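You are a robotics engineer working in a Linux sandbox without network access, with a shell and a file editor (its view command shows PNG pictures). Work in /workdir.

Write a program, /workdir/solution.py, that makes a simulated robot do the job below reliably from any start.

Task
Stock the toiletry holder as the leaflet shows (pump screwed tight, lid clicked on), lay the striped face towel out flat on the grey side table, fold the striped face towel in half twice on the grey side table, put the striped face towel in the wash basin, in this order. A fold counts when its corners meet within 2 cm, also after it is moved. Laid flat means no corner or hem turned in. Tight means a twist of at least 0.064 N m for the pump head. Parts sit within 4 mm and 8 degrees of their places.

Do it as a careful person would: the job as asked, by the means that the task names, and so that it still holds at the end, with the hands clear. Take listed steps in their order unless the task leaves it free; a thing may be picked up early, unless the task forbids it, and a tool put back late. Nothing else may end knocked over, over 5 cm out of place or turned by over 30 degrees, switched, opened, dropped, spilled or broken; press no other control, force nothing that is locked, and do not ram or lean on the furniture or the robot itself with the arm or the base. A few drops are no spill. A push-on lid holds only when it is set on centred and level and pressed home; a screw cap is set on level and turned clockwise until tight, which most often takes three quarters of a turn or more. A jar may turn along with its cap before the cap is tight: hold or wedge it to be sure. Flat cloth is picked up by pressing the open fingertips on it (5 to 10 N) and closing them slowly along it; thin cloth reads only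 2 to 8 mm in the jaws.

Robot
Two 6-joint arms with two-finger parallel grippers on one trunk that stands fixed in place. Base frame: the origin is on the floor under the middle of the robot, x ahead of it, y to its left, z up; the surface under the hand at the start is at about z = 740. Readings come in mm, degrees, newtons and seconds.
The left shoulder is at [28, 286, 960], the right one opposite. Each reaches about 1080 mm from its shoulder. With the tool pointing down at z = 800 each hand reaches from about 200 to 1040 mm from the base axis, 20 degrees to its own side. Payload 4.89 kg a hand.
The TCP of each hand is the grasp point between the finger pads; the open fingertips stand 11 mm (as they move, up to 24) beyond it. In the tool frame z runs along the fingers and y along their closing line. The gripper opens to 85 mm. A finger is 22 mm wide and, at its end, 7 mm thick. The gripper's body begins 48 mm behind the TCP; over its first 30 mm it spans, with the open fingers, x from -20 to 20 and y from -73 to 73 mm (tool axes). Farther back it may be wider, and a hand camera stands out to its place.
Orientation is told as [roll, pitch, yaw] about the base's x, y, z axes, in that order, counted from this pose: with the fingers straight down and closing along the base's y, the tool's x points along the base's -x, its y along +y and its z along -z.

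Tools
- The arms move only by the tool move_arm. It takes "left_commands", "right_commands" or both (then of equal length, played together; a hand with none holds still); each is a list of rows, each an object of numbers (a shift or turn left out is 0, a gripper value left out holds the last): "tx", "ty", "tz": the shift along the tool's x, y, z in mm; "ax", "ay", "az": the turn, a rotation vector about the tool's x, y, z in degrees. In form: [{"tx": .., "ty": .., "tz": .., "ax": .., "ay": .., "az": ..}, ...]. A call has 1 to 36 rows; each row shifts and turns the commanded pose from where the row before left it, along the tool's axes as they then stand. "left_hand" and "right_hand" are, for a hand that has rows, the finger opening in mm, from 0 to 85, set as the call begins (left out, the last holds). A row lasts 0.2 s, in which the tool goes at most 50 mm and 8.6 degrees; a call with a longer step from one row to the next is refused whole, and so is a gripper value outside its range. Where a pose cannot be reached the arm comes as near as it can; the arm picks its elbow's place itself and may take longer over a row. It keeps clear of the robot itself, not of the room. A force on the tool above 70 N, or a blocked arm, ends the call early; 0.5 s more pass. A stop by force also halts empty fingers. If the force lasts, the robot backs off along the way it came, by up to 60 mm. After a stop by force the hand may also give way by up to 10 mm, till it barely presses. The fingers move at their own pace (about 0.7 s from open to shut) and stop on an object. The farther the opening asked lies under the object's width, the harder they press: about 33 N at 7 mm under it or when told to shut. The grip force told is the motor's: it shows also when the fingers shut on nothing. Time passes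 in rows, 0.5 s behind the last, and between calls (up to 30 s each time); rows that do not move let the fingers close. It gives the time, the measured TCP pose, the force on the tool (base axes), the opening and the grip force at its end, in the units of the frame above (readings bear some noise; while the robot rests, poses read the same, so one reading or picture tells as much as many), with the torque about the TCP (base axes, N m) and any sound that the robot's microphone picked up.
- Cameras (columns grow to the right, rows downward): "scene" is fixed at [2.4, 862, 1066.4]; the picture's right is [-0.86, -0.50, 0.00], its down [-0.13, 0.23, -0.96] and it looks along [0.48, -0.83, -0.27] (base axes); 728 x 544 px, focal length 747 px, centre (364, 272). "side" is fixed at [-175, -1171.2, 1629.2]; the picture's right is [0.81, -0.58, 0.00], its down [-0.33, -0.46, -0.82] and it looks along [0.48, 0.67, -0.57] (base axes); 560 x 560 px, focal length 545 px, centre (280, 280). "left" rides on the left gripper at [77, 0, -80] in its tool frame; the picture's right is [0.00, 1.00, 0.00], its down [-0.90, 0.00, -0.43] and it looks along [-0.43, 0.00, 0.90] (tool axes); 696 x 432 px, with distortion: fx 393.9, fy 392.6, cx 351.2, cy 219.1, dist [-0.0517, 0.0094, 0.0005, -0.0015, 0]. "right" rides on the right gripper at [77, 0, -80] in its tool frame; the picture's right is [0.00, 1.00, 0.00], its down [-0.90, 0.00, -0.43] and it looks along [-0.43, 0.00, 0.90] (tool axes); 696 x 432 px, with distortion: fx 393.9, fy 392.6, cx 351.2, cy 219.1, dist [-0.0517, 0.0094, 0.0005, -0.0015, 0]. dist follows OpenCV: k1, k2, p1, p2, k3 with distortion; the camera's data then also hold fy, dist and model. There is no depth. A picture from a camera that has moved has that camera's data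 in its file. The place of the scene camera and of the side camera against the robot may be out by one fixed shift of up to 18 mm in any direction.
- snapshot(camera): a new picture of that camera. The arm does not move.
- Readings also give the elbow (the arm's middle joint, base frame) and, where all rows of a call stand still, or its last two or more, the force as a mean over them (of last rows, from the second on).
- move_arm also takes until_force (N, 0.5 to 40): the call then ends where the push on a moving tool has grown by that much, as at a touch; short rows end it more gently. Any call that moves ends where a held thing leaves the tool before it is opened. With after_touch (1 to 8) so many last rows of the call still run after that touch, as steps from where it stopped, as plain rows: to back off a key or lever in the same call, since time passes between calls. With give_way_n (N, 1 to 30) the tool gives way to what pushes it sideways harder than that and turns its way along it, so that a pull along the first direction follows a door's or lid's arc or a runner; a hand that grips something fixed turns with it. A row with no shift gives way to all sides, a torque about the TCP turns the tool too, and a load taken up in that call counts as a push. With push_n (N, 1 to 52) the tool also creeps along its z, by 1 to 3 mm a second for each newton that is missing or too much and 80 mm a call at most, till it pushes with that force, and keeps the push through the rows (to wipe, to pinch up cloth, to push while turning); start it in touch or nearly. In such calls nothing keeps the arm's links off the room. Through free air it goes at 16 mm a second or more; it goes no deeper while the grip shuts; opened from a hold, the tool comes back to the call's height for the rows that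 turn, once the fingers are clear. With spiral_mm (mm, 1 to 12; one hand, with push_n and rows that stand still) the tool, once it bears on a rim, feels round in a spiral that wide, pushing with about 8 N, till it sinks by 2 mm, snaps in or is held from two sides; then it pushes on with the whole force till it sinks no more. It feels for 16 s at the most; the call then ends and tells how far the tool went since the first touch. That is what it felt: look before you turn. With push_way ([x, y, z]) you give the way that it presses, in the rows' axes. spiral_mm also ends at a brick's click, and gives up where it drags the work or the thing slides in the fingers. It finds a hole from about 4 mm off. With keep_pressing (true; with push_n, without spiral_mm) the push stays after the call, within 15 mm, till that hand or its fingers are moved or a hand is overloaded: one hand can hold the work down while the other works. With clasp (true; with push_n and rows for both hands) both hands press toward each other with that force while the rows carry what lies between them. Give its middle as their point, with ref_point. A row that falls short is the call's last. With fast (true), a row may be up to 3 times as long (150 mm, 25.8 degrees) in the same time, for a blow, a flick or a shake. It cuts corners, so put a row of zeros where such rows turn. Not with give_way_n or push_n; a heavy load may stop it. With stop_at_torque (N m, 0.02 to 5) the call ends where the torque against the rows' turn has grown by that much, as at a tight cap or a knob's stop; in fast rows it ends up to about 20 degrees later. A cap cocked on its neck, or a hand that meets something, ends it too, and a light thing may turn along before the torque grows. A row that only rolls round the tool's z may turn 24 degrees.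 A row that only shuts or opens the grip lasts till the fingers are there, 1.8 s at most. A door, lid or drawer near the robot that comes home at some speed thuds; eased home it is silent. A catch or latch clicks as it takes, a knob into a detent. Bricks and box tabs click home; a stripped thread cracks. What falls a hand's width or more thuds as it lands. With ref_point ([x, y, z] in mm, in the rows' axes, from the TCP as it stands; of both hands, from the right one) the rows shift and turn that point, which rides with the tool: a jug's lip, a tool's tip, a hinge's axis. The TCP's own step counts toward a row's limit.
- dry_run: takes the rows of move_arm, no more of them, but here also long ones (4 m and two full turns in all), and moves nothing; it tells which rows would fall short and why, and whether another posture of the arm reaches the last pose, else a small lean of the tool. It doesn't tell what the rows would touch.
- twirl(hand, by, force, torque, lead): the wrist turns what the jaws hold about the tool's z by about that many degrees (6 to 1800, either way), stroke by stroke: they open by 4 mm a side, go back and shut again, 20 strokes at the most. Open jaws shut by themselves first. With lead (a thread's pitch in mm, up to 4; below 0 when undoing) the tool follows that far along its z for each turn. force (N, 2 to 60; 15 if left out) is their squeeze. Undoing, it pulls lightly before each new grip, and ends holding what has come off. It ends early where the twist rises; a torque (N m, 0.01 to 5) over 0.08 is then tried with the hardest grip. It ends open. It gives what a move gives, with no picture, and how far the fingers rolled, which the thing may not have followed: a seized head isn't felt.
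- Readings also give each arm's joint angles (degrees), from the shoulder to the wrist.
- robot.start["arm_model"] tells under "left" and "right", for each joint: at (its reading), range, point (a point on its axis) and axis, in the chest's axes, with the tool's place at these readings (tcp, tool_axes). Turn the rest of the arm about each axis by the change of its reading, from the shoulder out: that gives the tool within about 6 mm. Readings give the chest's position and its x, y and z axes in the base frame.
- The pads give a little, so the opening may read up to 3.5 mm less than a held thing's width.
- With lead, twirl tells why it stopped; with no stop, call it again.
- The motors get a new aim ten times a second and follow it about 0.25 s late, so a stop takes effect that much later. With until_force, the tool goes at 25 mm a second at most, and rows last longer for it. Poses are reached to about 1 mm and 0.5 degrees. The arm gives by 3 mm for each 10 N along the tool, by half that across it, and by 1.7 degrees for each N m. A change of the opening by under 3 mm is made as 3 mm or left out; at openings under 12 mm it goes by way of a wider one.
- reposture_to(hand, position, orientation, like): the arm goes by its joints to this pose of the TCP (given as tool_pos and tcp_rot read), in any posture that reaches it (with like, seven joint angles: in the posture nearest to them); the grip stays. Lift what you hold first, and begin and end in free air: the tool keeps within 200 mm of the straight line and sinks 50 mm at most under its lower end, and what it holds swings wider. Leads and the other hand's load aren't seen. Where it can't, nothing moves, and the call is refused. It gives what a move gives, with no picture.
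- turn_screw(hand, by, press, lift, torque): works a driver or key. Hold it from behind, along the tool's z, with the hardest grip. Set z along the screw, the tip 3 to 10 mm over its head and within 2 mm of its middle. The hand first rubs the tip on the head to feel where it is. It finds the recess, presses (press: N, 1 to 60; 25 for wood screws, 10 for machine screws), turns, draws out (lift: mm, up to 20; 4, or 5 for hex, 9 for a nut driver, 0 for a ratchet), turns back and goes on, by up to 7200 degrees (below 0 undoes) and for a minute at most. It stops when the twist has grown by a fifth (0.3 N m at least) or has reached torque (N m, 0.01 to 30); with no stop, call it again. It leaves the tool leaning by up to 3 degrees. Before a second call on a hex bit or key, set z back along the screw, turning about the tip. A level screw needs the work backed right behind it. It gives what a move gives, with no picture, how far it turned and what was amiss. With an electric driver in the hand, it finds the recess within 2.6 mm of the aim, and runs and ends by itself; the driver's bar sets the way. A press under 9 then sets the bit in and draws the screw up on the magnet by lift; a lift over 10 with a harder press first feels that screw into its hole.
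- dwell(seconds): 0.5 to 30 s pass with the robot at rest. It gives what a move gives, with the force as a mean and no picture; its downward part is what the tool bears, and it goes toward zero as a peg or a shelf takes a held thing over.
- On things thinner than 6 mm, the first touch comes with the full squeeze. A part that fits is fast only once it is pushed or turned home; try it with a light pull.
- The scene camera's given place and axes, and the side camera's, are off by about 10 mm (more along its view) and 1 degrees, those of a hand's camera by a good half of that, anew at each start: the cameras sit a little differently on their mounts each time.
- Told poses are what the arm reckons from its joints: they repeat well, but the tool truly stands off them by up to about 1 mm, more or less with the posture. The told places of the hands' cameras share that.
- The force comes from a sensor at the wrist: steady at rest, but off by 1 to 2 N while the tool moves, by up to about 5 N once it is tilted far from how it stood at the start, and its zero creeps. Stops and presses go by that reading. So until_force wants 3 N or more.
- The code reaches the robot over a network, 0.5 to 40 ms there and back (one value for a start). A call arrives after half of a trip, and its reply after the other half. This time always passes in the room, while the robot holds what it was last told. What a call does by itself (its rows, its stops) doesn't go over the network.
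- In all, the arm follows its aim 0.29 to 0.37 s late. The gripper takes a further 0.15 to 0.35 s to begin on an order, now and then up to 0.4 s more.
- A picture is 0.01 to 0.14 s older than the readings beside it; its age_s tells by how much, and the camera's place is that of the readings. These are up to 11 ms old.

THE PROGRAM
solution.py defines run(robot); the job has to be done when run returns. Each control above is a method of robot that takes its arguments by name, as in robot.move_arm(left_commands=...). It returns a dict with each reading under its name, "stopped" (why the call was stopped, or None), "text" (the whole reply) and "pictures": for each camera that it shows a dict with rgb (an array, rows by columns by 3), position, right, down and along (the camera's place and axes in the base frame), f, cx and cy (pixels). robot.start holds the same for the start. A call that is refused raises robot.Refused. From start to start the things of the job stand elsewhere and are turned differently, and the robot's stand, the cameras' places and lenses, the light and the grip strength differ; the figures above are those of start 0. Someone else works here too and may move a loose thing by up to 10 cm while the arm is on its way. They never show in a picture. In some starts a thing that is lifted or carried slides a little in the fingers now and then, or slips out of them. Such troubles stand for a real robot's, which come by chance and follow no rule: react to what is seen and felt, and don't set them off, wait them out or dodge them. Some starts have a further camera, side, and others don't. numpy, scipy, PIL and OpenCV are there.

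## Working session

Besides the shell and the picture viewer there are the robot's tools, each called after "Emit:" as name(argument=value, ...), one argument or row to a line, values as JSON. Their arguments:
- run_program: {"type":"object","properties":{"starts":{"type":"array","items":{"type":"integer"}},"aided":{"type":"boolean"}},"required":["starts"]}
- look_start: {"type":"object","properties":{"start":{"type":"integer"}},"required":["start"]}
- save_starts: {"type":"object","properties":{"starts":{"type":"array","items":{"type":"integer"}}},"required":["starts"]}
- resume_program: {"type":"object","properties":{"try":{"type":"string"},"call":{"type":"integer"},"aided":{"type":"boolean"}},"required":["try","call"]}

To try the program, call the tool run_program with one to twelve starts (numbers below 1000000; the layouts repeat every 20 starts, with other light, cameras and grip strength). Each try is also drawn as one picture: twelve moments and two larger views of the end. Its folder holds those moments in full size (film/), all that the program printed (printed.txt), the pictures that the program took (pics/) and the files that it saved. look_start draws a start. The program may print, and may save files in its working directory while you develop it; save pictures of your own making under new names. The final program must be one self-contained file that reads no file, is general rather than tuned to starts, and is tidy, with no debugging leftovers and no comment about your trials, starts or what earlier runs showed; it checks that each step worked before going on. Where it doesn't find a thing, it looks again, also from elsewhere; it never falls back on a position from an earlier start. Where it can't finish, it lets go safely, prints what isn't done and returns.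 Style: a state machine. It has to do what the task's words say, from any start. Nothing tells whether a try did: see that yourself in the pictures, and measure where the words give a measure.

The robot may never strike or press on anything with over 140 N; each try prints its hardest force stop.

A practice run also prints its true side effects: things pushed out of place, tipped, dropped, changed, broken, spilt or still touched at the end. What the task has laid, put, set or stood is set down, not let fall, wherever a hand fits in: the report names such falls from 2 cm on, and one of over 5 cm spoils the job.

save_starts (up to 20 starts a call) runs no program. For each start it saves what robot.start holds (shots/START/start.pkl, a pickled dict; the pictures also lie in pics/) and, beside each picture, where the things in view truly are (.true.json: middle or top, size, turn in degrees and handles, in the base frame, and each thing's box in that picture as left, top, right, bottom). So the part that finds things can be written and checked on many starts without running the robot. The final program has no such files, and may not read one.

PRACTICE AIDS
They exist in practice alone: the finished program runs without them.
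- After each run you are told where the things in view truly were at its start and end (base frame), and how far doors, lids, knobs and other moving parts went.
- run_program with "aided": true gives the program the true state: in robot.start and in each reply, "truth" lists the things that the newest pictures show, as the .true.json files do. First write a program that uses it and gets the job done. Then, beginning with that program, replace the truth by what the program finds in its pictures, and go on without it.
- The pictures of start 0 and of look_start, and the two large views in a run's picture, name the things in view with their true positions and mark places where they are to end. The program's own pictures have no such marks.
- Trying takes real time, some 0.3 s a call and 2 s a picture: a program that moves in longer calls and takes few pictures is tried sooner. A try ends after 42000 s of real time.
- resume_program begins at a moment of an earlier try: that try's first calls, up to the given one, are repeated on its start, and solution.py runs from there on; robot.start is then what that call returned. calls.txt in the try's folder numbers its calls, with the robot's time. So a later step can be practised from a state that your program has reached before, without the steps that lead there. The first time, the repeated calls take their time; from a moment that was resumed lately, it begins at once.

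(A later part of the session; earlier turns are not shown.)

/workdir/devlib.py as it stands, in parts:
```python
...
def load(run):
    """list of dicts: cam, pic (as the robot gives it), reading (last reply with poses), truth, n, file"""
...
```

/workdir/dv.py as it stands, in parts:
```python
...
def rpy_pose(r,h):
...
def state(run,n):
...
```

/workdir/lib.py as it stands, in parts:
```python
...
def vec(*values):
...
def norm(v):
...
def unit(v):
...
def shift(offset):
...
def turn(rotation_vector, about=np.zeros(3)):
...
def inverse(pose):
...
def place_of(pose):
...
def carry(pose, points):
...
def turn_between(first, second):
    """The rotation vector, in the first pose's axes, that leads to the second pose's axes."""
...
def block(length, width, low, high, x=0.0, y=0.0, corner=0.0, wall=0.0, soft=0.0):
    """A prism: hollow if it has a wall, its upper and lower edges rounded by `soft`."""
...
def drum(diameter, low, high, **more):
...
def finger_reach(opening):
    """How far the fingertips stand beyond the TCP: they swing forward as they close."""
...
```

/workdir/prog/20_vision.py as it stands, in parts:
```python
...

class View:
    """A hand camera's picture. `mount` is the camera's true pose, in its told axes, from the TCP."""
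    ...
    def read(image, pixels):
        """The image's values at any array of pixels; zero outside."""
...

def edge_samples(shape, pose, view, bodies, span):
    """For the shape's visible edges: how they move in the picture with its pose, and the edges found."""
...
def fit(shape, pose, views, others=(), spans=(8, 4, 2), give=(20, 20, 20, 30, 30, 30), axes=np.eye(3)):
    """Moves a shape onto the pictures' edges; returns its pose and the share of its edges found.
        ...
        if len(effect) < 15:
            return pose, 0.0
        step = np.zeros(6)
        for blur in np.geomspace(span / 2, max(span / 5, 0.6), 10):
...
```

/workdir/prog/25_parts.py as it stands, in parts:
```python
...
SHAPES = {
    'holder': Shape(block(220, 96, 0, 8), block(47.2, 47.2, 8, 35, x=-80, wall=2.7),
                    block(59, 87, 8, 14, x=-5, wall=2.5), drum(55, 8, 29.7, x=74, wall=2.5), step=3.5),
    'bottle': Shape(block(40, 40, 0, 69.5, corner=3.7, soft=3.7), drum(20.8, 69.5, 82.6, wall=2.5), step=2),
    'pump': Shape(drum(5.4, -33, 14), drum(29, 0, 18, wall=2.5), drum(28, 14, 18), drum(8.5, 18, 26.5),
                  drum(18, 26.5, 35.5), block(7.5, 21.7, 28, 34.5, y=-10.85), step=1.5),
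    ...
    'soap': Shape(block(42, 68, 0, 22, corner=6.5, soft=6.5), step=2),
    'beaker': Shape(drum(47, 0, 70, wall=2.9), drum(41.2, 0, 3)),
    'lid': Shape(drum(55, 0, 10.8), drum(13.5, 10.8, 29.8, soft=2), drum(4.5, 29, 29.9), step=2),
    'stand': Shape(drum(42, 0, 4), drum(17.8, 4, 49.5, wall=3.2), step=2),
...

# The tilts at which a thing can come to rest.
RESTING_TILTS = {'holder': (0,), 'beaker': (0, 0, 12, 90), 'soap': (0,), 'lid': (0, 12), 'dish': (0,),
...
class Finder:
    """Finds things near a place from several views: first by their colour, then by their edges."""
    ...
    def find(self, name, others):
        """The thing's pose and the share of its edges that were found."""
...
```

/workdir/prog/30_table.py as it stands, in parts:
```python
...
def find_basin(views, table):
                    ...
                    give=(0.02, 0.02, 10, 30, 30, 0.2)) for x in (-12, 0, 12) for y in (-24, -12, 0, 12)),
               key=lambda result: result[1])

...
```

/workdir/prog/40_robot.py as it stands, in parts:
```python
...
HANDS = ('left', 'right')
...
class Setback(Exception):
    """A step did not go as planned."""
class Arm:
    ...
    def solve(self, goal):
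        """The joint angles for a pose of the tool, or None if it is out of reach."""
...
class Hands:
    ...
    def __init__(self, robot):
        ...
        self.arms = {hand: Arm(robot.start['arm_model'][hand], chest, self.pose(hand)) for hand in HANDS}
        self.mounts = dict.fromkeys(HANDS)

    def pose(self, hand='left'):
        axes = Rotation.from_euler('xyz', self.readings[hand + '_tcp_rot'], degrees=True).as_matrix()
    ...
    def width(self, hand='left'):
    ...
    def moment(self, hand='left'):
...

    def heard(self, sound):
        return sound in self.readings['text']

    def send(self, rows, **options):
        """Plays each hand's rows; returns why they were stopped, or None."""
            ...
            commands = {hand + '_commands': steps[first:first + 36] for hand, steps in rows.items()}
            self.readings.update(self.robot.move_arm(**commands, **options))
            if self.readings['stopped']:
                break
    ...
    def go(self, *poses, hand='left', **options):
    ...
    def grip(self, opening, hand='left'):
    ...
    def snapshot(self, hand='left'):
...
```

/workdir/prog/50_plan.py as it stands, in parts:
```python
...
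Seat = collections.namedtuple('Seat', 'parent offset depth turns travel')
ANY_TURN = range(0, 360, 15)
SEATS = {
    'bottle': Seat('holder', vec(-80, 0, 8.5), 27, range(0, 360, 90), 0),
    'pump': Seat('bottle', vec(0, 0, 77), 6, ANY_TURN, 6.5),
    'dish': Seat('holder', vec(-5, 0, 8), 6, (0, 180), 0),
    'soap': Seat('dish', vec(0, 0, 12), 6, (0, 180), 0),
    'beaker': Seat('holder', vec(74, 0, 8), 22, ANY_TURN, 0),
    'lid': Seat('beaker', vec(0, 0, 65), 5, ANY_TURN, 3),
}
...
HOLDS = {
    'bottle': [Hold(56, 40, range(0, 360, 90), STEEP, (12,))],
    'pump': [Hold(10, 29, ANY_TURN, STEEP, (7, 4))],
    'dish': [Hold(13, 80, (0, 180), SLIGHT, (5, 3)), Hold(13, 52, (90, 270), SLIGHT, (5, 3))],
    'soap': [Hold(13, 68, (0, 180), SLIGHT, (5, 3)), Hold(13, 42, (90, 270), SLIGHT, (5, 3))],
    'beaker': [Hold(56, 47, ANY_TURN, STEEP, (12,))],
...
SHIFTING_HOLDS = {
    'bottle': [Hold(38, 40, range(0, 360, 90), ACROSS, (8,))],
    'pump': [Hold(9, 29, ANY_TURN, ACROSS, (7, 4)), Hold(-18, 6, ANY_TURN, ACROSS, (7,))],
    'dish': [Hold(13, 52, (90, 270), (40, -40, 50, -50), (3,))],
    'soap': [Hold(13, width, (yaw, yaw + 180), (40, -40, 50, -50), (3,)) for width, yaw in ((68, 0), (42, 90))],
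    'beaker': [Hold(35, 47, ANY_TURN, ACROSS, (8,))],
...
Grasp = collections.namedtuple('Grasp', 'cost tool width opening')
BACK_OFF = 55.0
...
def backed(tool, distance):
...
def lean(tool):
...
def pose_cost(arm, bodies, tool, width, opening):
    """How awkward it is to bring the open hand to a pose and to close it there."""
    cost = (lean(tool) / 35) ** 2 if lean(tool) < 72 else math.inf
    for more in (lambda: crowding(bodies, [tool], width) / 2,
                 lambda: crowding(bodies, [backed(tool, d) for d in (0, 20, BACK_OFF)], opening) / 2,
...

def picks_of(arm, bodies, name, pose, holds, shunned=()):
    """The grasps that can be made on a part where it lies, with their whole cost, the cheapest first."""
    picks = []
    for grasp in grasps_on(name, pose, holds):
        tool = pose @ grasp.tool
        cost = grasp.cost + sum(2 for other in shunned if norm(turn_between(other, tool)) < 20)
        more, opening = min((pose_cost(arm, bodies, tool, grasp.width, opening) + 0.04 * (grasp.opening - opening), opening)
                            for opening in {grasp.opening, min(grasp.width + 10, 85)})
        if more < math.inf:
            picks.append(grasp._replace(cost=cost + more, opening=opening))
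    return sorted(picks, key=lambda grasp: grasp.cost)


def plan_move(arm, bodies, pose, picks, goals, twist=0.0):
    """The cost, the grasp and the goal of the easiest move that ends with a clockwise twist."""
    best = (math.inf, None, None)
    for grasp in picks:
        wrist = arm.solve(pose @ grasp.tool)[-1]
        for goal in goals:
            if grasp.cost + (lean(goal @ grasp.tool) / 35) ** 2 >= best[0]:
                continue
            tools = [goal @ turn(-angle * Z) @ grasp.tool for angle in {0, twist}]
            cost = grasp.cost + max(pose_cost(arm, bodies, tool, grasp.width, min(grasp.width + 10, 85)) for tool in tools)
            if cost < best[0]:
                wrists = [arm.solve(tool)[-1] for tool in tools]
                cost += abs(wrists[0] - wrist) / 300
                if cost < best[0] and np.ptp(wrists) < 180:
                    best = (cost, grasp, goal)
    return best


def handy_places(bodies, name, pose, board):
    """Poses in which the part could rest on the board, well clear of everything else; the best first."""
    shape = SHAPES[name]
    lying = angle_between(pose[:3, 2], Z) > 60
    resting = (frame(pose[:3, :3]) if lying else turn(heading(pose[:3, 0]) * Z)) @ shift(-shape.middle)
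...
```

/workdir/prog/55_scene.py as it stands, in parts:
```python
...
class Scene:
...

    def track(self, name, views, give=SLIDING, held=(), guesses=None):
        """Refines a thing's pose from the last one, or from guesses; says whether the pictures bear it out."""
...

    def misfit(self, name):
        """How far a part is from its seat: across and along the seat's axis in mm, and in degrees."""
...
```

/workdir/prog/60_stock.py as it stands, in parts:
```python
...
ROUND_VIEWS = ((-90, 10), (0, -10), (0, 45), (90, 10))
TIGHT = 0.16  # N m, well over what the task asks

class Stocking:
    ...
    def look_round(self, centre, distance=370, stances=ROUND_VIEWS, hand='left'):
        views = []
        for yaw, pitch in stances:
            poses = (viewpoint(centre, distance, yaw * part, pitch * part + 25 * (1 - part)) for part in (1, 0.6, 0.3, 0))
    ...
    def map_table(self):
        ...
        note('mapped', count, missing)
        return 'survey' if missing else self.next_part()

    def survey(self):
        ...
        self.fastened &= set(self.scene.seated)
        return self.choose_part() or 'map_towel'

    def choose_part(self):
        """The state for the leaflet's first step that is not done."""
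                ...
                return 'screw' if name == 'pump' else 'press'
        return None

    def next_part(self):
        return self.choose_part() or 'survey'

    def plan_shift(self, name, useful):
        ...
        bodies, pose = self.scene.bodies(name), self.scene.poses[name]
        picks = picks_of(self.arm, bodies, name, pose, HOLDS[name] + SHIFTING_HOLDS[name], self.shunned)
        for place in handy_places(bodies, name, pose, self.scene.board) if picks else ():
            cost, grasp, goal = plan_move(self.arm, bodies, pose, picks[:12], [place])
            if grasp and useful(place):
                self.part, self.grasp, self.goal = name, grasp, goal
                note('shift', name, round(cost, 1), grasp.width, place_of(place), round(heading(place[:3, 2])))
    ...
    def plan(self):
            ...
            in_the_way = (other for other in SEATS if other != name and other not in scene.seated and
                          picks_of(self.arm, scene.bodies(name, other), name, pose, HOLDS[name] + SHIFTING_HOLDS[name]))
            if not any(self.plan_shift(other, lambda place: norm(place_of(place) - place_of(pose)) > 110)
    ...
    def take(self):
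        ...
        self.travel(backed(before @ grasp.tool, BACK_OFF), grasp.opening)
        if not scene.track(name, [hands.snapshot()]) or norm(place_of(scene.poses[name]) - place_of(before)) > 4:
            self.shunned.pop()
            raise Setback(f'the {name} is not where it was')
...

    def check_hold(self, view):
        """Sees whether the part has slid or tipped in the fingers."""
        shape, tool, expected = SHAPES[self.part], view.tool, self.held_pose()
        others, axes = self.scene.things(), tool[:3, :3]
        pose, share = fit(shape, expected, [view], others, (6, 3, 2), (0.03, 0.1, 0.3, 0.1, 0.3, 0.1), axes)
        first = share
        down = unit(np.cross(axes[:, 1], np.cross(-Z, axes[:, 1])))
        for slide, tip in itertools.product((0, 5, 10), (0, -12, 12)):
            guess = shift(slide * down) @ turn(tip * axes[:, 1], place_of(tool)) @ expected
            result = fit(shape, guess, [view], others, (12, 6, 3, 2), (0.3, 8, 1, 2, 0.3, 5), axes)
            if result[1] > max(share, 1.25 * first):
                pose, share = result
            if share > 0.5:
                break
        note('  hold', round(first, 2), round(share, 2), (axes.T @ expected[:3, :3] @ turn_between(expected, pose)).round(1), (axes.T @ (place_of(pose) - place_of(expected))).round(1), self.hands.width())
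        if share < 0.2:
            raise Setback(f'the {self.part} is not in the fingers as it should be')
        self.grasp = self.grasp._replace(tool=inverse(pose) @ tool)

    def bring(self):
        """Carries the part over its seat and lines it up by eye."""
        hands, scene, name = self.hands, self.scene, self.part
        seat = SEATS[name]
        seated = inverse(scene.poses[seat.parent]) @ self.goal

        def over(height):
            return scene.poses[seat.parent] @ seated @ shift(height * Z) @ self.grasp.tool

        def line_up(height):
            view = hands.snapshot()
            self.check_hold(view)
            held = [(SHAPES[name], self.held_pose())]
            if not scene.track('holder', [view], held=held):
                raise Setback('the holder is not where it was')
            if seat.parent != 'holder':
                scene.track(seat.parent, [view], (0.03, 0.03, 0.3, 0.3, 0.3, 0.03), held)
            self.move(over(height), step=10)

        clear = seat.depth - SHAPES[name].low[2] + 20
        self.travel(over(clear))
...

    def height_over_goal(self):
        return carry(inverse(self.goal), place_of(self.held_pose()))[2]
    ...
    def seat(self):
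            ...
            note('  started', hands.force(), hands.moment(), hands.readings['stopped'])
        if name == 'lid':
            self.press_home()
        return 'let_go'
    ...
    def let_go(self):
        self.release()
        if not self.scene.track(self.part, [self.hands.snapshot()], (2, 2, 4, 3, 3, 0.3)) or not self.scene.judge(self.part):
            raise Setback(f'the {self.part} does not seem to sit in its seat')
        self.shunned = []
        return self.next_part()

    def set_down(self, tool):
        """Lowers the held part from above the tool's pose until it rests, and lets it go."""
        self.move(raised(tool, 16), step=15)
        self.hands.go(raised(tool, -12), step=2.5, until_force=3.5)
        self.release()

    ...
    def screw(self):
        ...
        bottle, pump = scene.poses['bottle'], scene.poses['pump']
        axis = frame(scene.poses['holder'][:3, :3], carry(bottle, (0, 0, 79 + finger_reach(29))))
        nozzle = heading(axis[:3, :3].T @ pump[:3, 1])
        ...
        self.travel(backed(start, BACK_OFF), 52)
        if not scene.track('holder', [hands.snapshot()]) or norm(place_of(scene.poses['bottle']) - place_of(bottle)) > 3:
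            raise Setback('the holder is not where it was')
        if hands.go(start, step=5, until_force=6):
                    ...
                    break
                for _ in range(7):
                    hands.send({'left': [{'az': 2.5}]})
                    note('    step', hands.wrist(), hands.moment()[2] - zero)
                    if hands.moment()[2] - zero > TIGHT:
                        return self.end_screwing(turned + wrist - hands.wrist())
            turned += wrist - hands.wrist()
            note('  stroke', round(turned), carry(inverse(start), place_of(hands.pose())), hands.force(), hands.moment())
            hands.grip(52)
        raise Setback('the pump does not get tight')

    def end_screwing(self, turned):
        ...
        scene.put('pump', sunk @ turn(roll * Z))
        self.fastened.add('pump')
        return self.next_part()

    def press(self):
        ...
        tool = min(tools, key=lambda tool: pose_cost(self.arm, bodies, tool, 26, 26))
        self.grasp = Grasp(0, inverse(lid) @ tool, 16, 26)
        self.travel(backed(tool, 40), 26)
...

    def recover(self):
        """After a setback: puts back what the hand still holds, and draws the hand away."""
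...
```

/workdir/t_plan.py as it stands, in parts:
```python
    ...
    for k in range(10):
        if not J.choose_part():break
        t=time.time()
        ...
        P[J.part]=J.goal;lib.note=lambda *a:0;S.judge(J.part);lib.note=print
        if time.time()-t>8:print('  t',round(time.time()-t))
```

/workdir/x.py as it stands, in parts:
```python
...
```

View /workdir/v/a.png

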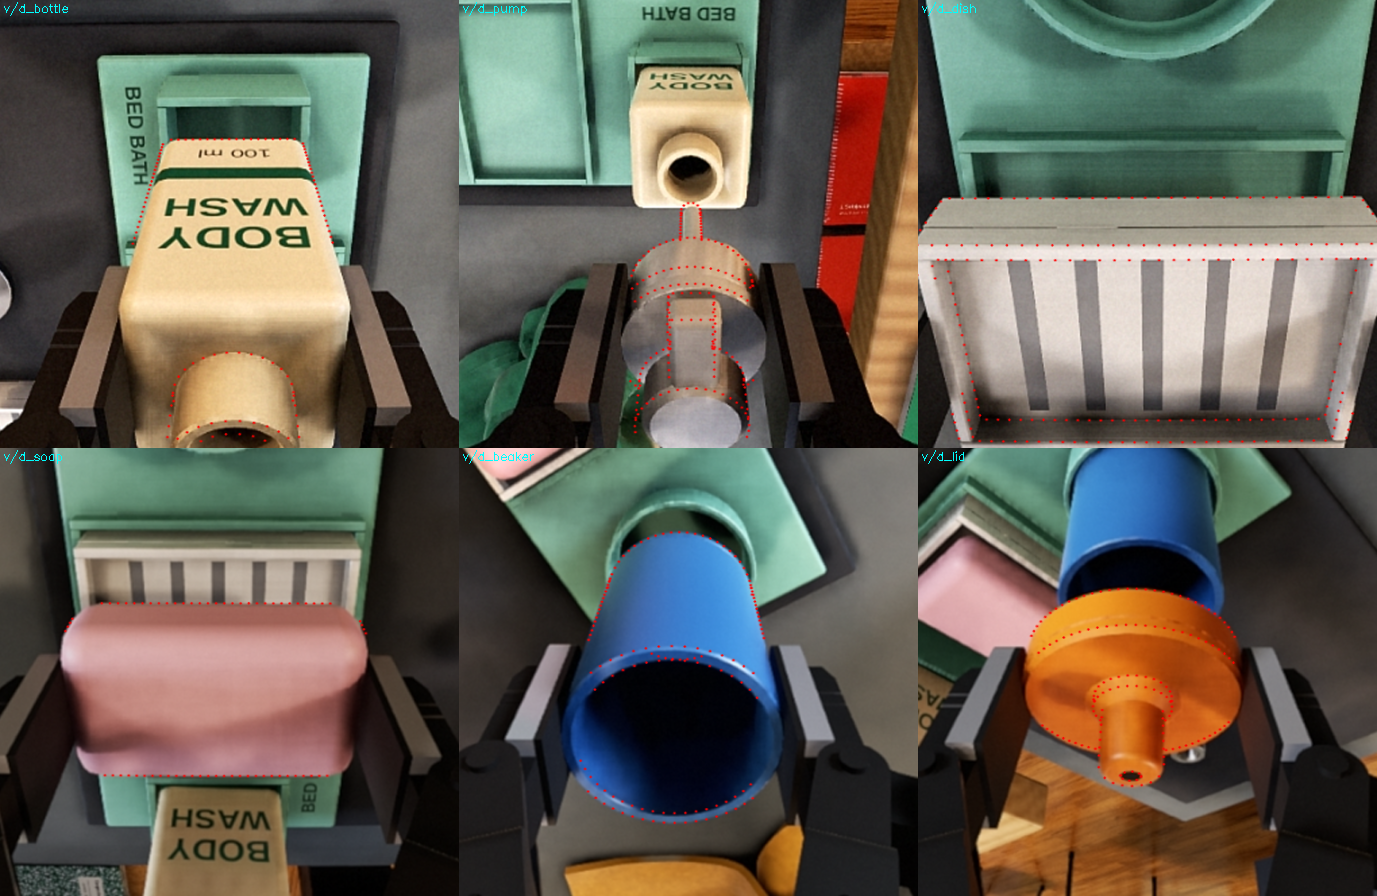

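```bash
cd /workdir; python - <<'EOF'
def sub(f,a,b,n=1):
    s=open(f).read();assert a in s,(f,a);open(f,'w').write(s.replace(a,b,n))
def between(f,a,b,new):
    s=open(f).read();i=s.index(a);j=s.index(b,i);open(f,'w').write(s[:i]+new+s[j:])
sub('prog/25_parts.py',"block(40, 40, 0, 69.5, corner=3.7, soft=3.7)","block(39.5, 39.5, 0, 69.5, corner=3.4, soft=3.4)")
sub('prog/25_parts.py',"drum(47, 0, 70, wall=2.9)","drum(47.3, 0, 70.2, wall=3)")
sub('prog/25_parts.py',"drum(55, 0, 10.8), drum(13.5, 10.8, 29.8, soft=2), drum(4.5, 29, 29.9)","drum(54.7, 0, 10.8), drum(14, 10.8, 30.2, soft=2.4), drum(4.5, 29, 30.3)")
sub('prog/25_parts.py',"# The tilts at","""# The least share of a thing's edges that has to be found in a survey.
LEAST_SHARE = {'holder': 0.3, 'bottle': 0.38, 'pump': 0.24, 'dish': 0.35, 'soap': 0.42, 'beaker': 0.35, 'lid': 0.38}

# The tilts at""")
sub('prog/50_plan.py',"vec(0, 0, 77), 6, ANY_TURN, 6.5","vec(0, 0, 75.5), 7, ANY_TURN, 6.5")
sub('prog/50_plan.py',"vec(0, 0, 65), 5, ANY_TURN, 3","vec(0, 0, 63), 7, ANY_TURN, 1")
sub('prog/50_plan.py',"Seat('holder', vec(-5, 0, 8), 6","Seat('holder', vec(-5, 0, 8.5), 6")
sub('prog/50_plan.py',"Seat('holder', vec(74, 0, 8), 22","Seat('holder', vec(74, 0, 8.5), 22")
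between('prog/50_plan.py',"def picks_of","def handy_places",'''def picks_of(arm, bodies, name, pose, holds, shunned=()):
    """The grasps that can be made on a part where it lies, each with its least and its whole cost."""
    def least(grasp):
        tool = pose @ grasp.tool
        return grasp.cost + (lean(tool) / 35) ** 2 + sum(2 for other in shunned if norm(turn_between(other, tool)) < 20)

    for grasp in sorted(grasps_on(name, pose, holds), key=least):
        more, opening = min((pose_cost(arm, bodies, pose @ grasp.tool, grasp.width, opening) + 0.04 * (grasp.opening - opening), opening)
                            for opening in {grasp.opening, min(grasp.width + 10, 85)})
        if more < math.inf:
            yield least(grasp), grasp._replace(cost=least(grasp) + more, opening=opening)


def plan_move(arm, bodies, pose, picks, goals, twist=0.0):
    """The cost, the grasp and the goal of the easiest move that ends with a clockwise twist."""
    best = (math.inf, None, None)
    for least, grasp in picks:
        if least > best[0] - 0.15:
            break
        wrist = arm.solve(pose @ grasp.tool)[-1]
        for goal in goals:
            cost = grasp.cost + (lean(goal @ grasp.tool) / 35) ** 2
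            if cost > best[0] - 0.1 or lean(goal @ grasp.tool) > 70:
                continue
            tools = [goal @ turn(-angle * Z) @ grasp.tool for angle in sorted({0, twist})]
            cost += max(pose_cost(arm, bodies, tool, grasp.width, min(grasp.width + 10, 85)) for tool in tools)
            if cost < best[0]:
                wrists = [arm.solve(tool)[-1] for tool in tools]
                cost += abs(wrists[0] - wrist) / 600
                if cost < best[0] and np.ptp(wrists) < 180:
                    best = (cost, grasp, goal)
    return best


''')
sub('prog/50_plan.py',"    cost = (lean(tool) / 35) ** 2 if lean(tool) < 72 else math.inf\n","    cost = 0.0\n")
sub('prog/40_robot.py',"""    def heard(self, sound):
        return sound in self.readings['text']

""","")
sub('prog/40_robot.py',"""        self.mounts = dict.fromkeys(HANDS)
""","""        self.mounts = dict.fromkeys(HANDS)
        self.sounds = ''
""")
sub('prog/40_robot.py',"""            self.readings.update(self.robot.move_arm(**commands, **options))
""","""            reply = self.robot.move_arm(**commands, **options)
            self.readings.update(reply)
            self.sounds += str(reply.get('heard', ''))
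""")
sub('prog/20_vision.py',"            return pose, 0.0\n","            return pose, OUT_OF_SIGHT\n")
sub('prog/20_vision.py',"class View:","OUT_OF_SIGHT = -1.0  # in place of the share of a thing's edges that were found\n\n\nclass View:")
between('prog/55_scene.py',"    def track(","    def misfit",'''    def track(self, name, views, guesses, give):
        """Refines a thing's pose from guesses; says whether the pictures bear it out."""
        others = self.things(name)
        pose, share = None, OUT_OF_SIGHT
        for spans, guess in itertools.product(((4, 2, 2), (12, 6, 3, 2)), guesses):
            if share < 1.5 * LEAST_SHARE[name]:
                pose, share = max((pose, share), fit(SHAPES[name], guess, views, others, spans, give), key=share_of)
        colour = self.agreement(name, pose, views, others) if share > 0 else 0.0
        note('  track', name, round(share, 2), round(colour, 2), name in self.poses and share > 0 and (place_of(pose) - place_of(self.poses[name])).round(1))
        if share < LEAST_SHARE[name] or colour < 0.4:
            return False
        self.put(name, pose)
        return True

    def confirm(self, name, view, held=()):
        """Checks from close by that a thing is where it was, and splits a small difference."""
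        before, others = self.poses[name], self.things(name) + list(held)
        pose, share = fit(SHAPES[name], before, [view], others, (12, 6, 4), SLIDING)
        if share == OUT_OF_SIGHT:
            return True
        way = place_of(pose) - place_of(before)
        colour = self.agreement(name, before, [view], others)
        note('  confirm', name, round(share, 2), round(colour, 2), way.round(1), turn_between(before, pose).round(1))
        if share < 0.35:
            return colour > 0.5
        self.put(name, shift(way / 2) @ before @ turn(turn_between(before, pose) / 2))
        return norm(way) < 3 and colour > 0.2

    def locate(self, views, centre):
        """Finds the holder and all parts; returns the names of those that were not found."""
        missing = []
        for name in ('holder', *SEATS):
            if name not in self.poses or not self.track(name, views, [self.poses[name]], ANYHOW):
                if name != 'holder' or self.search([name], views, centre):
                    missing.append(name)
        for name in missing:
            self.poses.pop(name, None)
            self.seated.pop(name, None)
        return self.search(missing, views, centre)

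    def search(self, missing, views, centre):
        """Seeks things in their seats and near a place; returns the names of those that were not found."""
        finder, lost = Finder(views, centre, 260) if missing else None, set(missing)
        for name in (name for name in COLOURS if name in missing):
            riders = [child for child in self.seated if name == 'holder']
            pose, share = finder.find(name, self.things(name, *riders))
            note('  find', name, round(share, 2))
            if share > LEAST_SHARE[name]:
                self.put(name, pose)
                lost.remove(name)
        for name, seat in SEATS.items():
            if name in lost and seat.parent in self.poses:
                seats = [raised(pose, -seat.travel / 2) for pose in seat_poses(name, self.poses[seat.parent])]
                if self.track(name, views, seats[::2] if name == 'pump' else seats[:1], SETTLING):
                    lost.remove(name)
            self.judge(name)
        return [name for name in missing if name in lost]

''')
sub('prog/20_vision.py',"def edge_samples(","def share_of(result):\n    return result[1]\n\n\ndef edge_samples(")
sub('prog/30_table.py',"key=lambda result: result[1])","key=share_of)")
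f='prog/60_stock.py'
sub(f,"""        picks = picks_of(self.arm, bodies, name, pose, HOLDS[name] + SHIFTING_HOLDS[name], self.shunned)
        for place in handy_places(bodies, name, pose, self.scene.board) if picks else ():
            cost, grasp, goal = plan_move(self.arm, bodies, pose, picks[:12], [place])
""","""        picks = picks_of(self.arm, bodies, name, pose, HOLDS[name] + SHIFTING_HOLDS[name], self.shunned)
        picks = list(itertools.islice(picks, 40))
        for place in handy_places(bodies, name, pose, self.scene.board) if picks else ():
            cost, grasp, goal = plan_move(self.arm, bodies, pose, picks, [place])
""")
sub(f,"picks_of(self.arm, scene.bodies(name, other), name, pose, HOLDS[name] + SHIFTING_HOLDS[name]))","any(picks_of(self.arm, scene.bodies(name, other), name, pose, HOLDS[name] + SHIFTING_HOLDS[name])))")
sub(f,"""        if not scene.track(name, [hands.snapshot()]) or norm(place_of(scene.poses[name]) - place_of(before)) > 4:
""","""        if not scene.confirm(name, hands.snapshot()):
""")
between(f,"    def check_hold","    def height_over_goal",'''    def check_hold(self, view):
        """Sees whether the part has slid down or tipped in the fingers."""
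        shape, tool, expected = SHAPES[self.part], view.tool, self.held_pose()
        others, across = self.scene.things(), tool[:3, 1]
        level = unit(np.cross(across, -Z))
        axes = np.column_stack([level, across, np.cross(level, across)])
        _, share = fit(shape, expected, [view], others, (10,), (0.03, 0.03, 0.3, 0.1, 0.2, 0.1), axes)
        note('  hold', round(share, 2), self.hands.width())
        if share == OUT_OF_SIGHT or share > 0.55:
            return
        guesses = [shift(slide * axes[:, 2]) @ turn(tip * across, place_of(tool)) @ expected
                   for slide in (0, 4, 8, 14) for tip in (0, -12, 12)]
        pose, best = max((fit(shape, guess, [view], others, (14, 10), (0.03, 8, 0.3, 0.1, 0.2, 5), axes)
                          for guess in guesses), key=share_of)
        note('    moved?', round(best, 2), (axes.T @ expected[:3, :3] @ turn_between(expected, pose)).round(1), (axes.T @ (place_of(pose) - place_of(expected))).round(1))
        if best > share + 0.2:
            self.grasp = self.grasp._replace(tool=inverse(pose) @ tool)

    def bring(self):
        """Carries the part over its seat, and makes sure of both."""
        hands, scene, name = self.hands, self.scene, self.part
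        seat = SEATS[name]
        seated = inverse(scene.poses[seat.parent]) @ self.goal

        def over(height):
            return scene.poses[seat.parent] @ seated @ shift(height * Z) @ self.grasp.tool

        clear = seat.depth - SHAPES[name].low[2] + 18
        self.travel(over(clear))
        view = hands.snapshot()
        self.check_hold(view)
        if not scene.confirm('bottle' if name == 'pump' else 'holder', view, [(SHAPES[name], self.held_pose())]):
            raise Setback('the holder is not where it was')
        if hands.go(over(clear), over(seat.depth + 5), step=5, until_force=5):
            raise Setback(f'the {name} met something above its seat')
        self.goal = scene.poses[seat.parent] @ seated
        return 'seat'

''')
between(f,"        if name == 'lid':\n            self.press_home()","    def set_down",'''        self.release()
        self.shunned = []
        return 'survey'

    def release(self):
        if self.holding:
            self.scene.poses[self.part], self.holding = self.held_pose(), False
        self.hands.grip(self.grasp.width + 10)
        self.move(backed(self.hands.pose(), BACK_OFF), step=20)

''')
sub(f,"""        if not scene.track('holder', [hands.snapshot()]) or norm(place_of(scene.poses['bottle']) - place_of(bottle)) > 3:
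""","""        if not scene.confirm('holder', hands.snapshot()):
""")
sub(f,"""                for _ in range(7):
                    hands.send({'left': [{'az': 2.5}]})
                    note('    step', hands.wrist(), hands.moment()[2] - zero)
                    if hands.moment()[2] - zero > TIGHT:
""","""                twists = []
                while len(twists) < 2 or twists[-1] > 0.04 and len(twists) < 10:
                    hands.send({'left': [{'az': 3.0}]})
                    twists.append(hands.moment()[2] - zero)
                    note('    step', hands.wrist(), round(twists[-1], 2))
                    if sum(twists[-2:]) > 2 * TIGHT:
""")
sub(f,"TIGHT = 0.16  # N m, well over what the task asks","TIGHT = 0.11  # N m, well over what the task asks")
sub(f,"(0, 0, 79 + finger_reach(29))","(0, 0, 77 + finger_reach(29))")
sub(f,"""        self.fastened.add('pump')
        return self.next_part()
""","""        self.fastened.add('pump')
        return 'survey'
""")
sub(f,"""        hands.grip(52)
        self.move(backed(hands.pose(), BACK_OFF), step=20, rest=2)
""","""        hands.grip(52)
        self.move(backed(hands.pose(), BACK_OFF), step=20)
""")
between(f,"        self.grasp = Grasp(0, inverse(lid)","    def recover",'''        self.travel(backed(tool, 45), 26)
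        if not scene.confirm('lid', hands.snapshot()):
            raise Setback('the lid is not where it was')
        self.move(backed(tool, 12))
        hands.sounds = ''
        if not hands.go(backed(tool, -6), step=3, until_force=4):
            raise Setback('the fingers did not find the lid')
        for force in (12, 22, 35, 50):
            if not hands.sounds:
                self.push(force, 4)
                note('  press', force, hands.force(), carry(inverse(tool), place_of(hands.pose())), hands.sounds)
        self.move(backed(tool, 45), step=15)
        self.fastened.add('lid')
        return 'survey'

''')
sub(f,"""        return 'survey' if missing else self.next_part()""","""        return 'survey' if missing else self.choose_step()""")
sub(f,"        return self.choose_part() or 'map_towel'\n","        return self.choose_step()\n")
sub(f,"def choose_part","def choose_step")
sub(f,"""        return None

    def next_part(self):
        return self.choose_part() or 'survey'
""","""        return 'map_towel'
""")
sub(f,"""        views = []
        for yaw, pitch in stances:""","""        views = []
        for yaw, pitch in stances[::-1] if self.hands.wrist(hand) > 0 else stances:""")
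sub('t_plan.py',"if not J.choose_part():break","if J.choose_step()=='map_towel':break")
sub('t_plan.py',"if time.time()-t>8","if time.time()-t>3")
EOF
./build.sh dev_tail.py x.py; export OMP_NUM_THREADS=1 OPENBLAS_NUM_THREADS=1
cat > t_hold.py <<'EOF'
from dv import *
import sys
class R: start=pickle.load(open(f'shots/0/start.pkl','rb'))
def job_at(run,n):
    s=state(run,n);J=Stocking(R);vars(J).update(s['job']);vars(J.scene).update(s['scene']);return J,s
for run in ('013_start10','013_start6','013_start0','013_start18'):
    D=devlib.load(run)
    for f in sorted(glob.glob(f'runs/{run}/state_*_bring.pkl')):
        n=int(f.split('state_')[1][:3]);ds=[d for d in D if d['n']>n];d=ds[0]
        for k,(sl,tip) in enumerate(((0,0),(5,0),(2,10))):
            J,s=job_at(run,n);v=View(d['pic'],rpy_pose(d['reading'],'left'),d['reading']['left_grip_width'],s['mounts']['left']);J.hands.readings.update(d['reading'])
            true=J.held_pose();J.grasp=J.grasp._replace(tool=inverse(shift(sl*Z)@turn(tip*v.tool[:3,1],place_of(v.tool))@true)@v.tool)
            out=[];lib.note=lambda *w:out.append(w);J.check_hold(v)
            print(J.part if k==0 else '|',round(out[0][1],2),out[1][1] if len(out)>1 else '',(place_of(J.held_pose())-place_of(true)).round(0),round(norm(turn_between(true,J.held_pose()))),end=' ')
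            if k==0: out=[];ok=J.scene.confirm('bottle' if J.part=='pump' else 'holder',v,[(SHAPES[J.part],true)]);c=(ok,out[0][2:5] if out else '')
        print('C',*c)
EOF
python t_hold.py | sed 's/np.float64//g; s/array//g' & (time python t_plan.py 0 18 4 10) 2>&1 | sed 's/^plan //' | tr '\n' '|' > o2.txt; wait; cat o2.txt
```

```text
bottle 0.65  [ 0. -0. -0.] 0 | 0.43 0.66 [ 0.  0. -0.] 0 | 0.2 0.71 [ 0. -0. -1.] 1 C True ((0.54), (0.8), ([ 0.4,  0.3, -0. ]))
pump 0.45 0.48 [-0.  0. -0.] 0 | 0.24 0.46 [0. 0. 1.] 1 | 0.23 0.49 [1. 0. 1.] 2 C True ((0.67), (0.78), ([0.5, 0.6, 0. ]))
dish 0.56  [0. 0. 0.] 0 | 0.28 0.66 [-0.  0. -1.] 0 | 0.35 0.69 [0. 1. 3.] 6 C True ((0.36), (0.94), ([-0.2,  0.5, -0. ]))
dish 0.57  [0. 0. 0.] 0 | 0.3 0.75 [0. 1. 3.] 6 | 0.29 0.71 [0. 1. 3.] 6 C True ((0.48), (0.98), ([ 0.3,  0.5, -0. ]))
bottle 0.65  [ 0.  0. -0.] 0 | 0.36 0.71 [ 0. -0.  1.] 0 | 0.27 0.7 [ 0.  0. -0.] 1 C True ((0.66), (0.94), ([-1.1, -0.2,  0. ]))
pump 0.63  [ 0.  0. -0.] 0 | 0.23 0.64 [ 2.  2. -0.] 1 | 0.55  [-3. -3. -0.] 10 C False ((0.67), (0.48), ([-3.5, -2.3,  0. ]))
pump 0.38 0.46 [ 0.  0. -0.] 0 | 0.16 0.47 [-0.  0.  1.] 3 | 0.24 0.46 [0. 0. 1.] 3 C True ((0.59), (0.8), ([ 0.6,  0.3, -0. ]))
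dish 0.49 0.73 [-0.  0.  0.] 3 | 0.32 0.74 [-0.  0.  0.] 3 | 0.24 0.73 [-0.  1.  0.] 3 C True ((0.53), (0.92), ([0.9, 0.2, 0. ]))
soap 0.72  [0. 0. 0.] 0 | 0.26 0.82 [ 0. -4.  4.] 7 | 0.17 0.8 [-0. -4.  5.] 8 C True ((0.58), (0.88), ([-0. , -0.2,  0. ]))
beaker 0.7  [0. 0. 0.] 0 | 0.35 0.73 [-0.  0.  1.] 0 | 0.4 0.66 [-0. -1. -0.] 0 C False ((0.51), (0.96), ([1.2, 3.2, 0. ]))
lid 0.55 0.68 [ 0. -0.  0.] 0 | 0.16 0.69 [-0.  0.  1.] 1 | 0.34 0.7 [-0. -0.  1.] 1 C True ((0.42), (0.84), ([-0.1, -1.6, -0. ]))
bottle 0.55  [0. 0. 0.] 0 | 0.27 0.56 [-0.  0. -0.] 0 | 0.19 0.57 [-0.  0. -1.] 0 C True ((0.54), (0.77), ([ 1.2,  0.6, -0. ]))
pump 0.52 0.62 [ 0. -0.  0.] 0 | 0.25 0.58 [2. 0. 0.] 2 | 0.35 0.52 [-4. -0. -1.] 10 C False ((0.65), (0.87), ([3.4, 0.4, 0. ]))
pump 0.51 0.6 [ 0. -0.  0.] 0 | 0.27 0.58 [ 2.  0. -0.] 3 | 0.37 0.58 [ 0.  0. -1.] 5 C False ((0.58), (0.88), ([3.2, 0.4, 0. ]))
bottle 0.54 0.63 [-0.  0.  0.] 0 | 0.3 0.63 [-0.  0. -1.] 1 | 0.26 0.66 [-0.  0. -2.] 1 C True ((0.57), (0.87), ([ 0.,  0., -0.]))
pump 0.55  [0. 0. 0.] 0 | 0.16 0.57 [ 3.  1. -1.] 1 | 0.34 0.61 [ 0. -0. -1.] 5 C True ((0.63), (0.5), ([0.8, 0.4, 0. ]))
dish 0.69  [0. 0. 0.] 0 | 0.39 0.74 [ 0.  0. -0.] 0 | 0.31 0.74 [ 0. -0. -1.] 0 C True ((0.38), (0.59), ([ 2.3, -1.6, -0. ]))
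-- 0|bottle 0.2 True 40 60 12 0|shift pump 3.1 6 [506.81 300.83 764.94] 90|pump inf False 6 26 2 2|pump 8.4 True 29 49 52 55|dish 0.9 True 80 85 2 0|soap 1.5 True 68 85 3 0|beaker 0.1 True 47 67 1 0|lid 1.4 True 55 75 0 0|  t 6|-- 18|bottle 0.1 True 40 60 0 0|shift pump 2.9 6 [429.88 354.02 760.85] 90|pump 12.0 False 6 26 0 0|  t 4|pump 6.4 True 29 49 45 45|dish 1.0 True 80 85 1 0|shift soap 5.1 68 [386.48 195.37 746.42] 0|soap inf False 68 85 25 40|soap 1.0 True 68 85 0 0|beaker 0.2 True 47 67 1 0|lid 2.4 True 55 75 10 10|-- 4|bottle 0.8 True 40 60 25 15|shift pump 4.2 29 [563.75 354.46 765.25] 90|pump 11.4 False 29 49 18 18|  t 3|pump 8.9 True 29 49 53 55|shift dish 0.2 52 [540.37 195.44 746.3 ] 0|dish inf False 52 72 1 0|dish 1.1 True 80 85 0 0|soap 1.1 True 68 85 2 0|beaker 0.1 True 47 67 1 0|lid 1.3 True 55 75 0 0|  t 6|-- 10|bottle 0.1 True 40 60 0 0|pump 0.8 True 29 49 3 0|  t 4|shift dish 0.3 52 [502.98 456.08 746.4 ] 0|dish inf False 52 72 1 0|dish 2.8 True 80 85 0 0|soap 1.3 True 68 85 3 0|beaker 0.1 True 47 67 0 0|lid 1.5 True 55 75 0 0|  t 6||real	0m51.793s|user	0m50.840s|sys	0m0.676s|Traceback (most recent call last):
  File "/workdir/t_hold.py", line 9, in <module>
    n=int(f.split('state_')[1][:3]);ds=[d for d in D if d['n']>n];d=ds[0]
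                                                                    ~~^^^
IndexError: list index out of range
```

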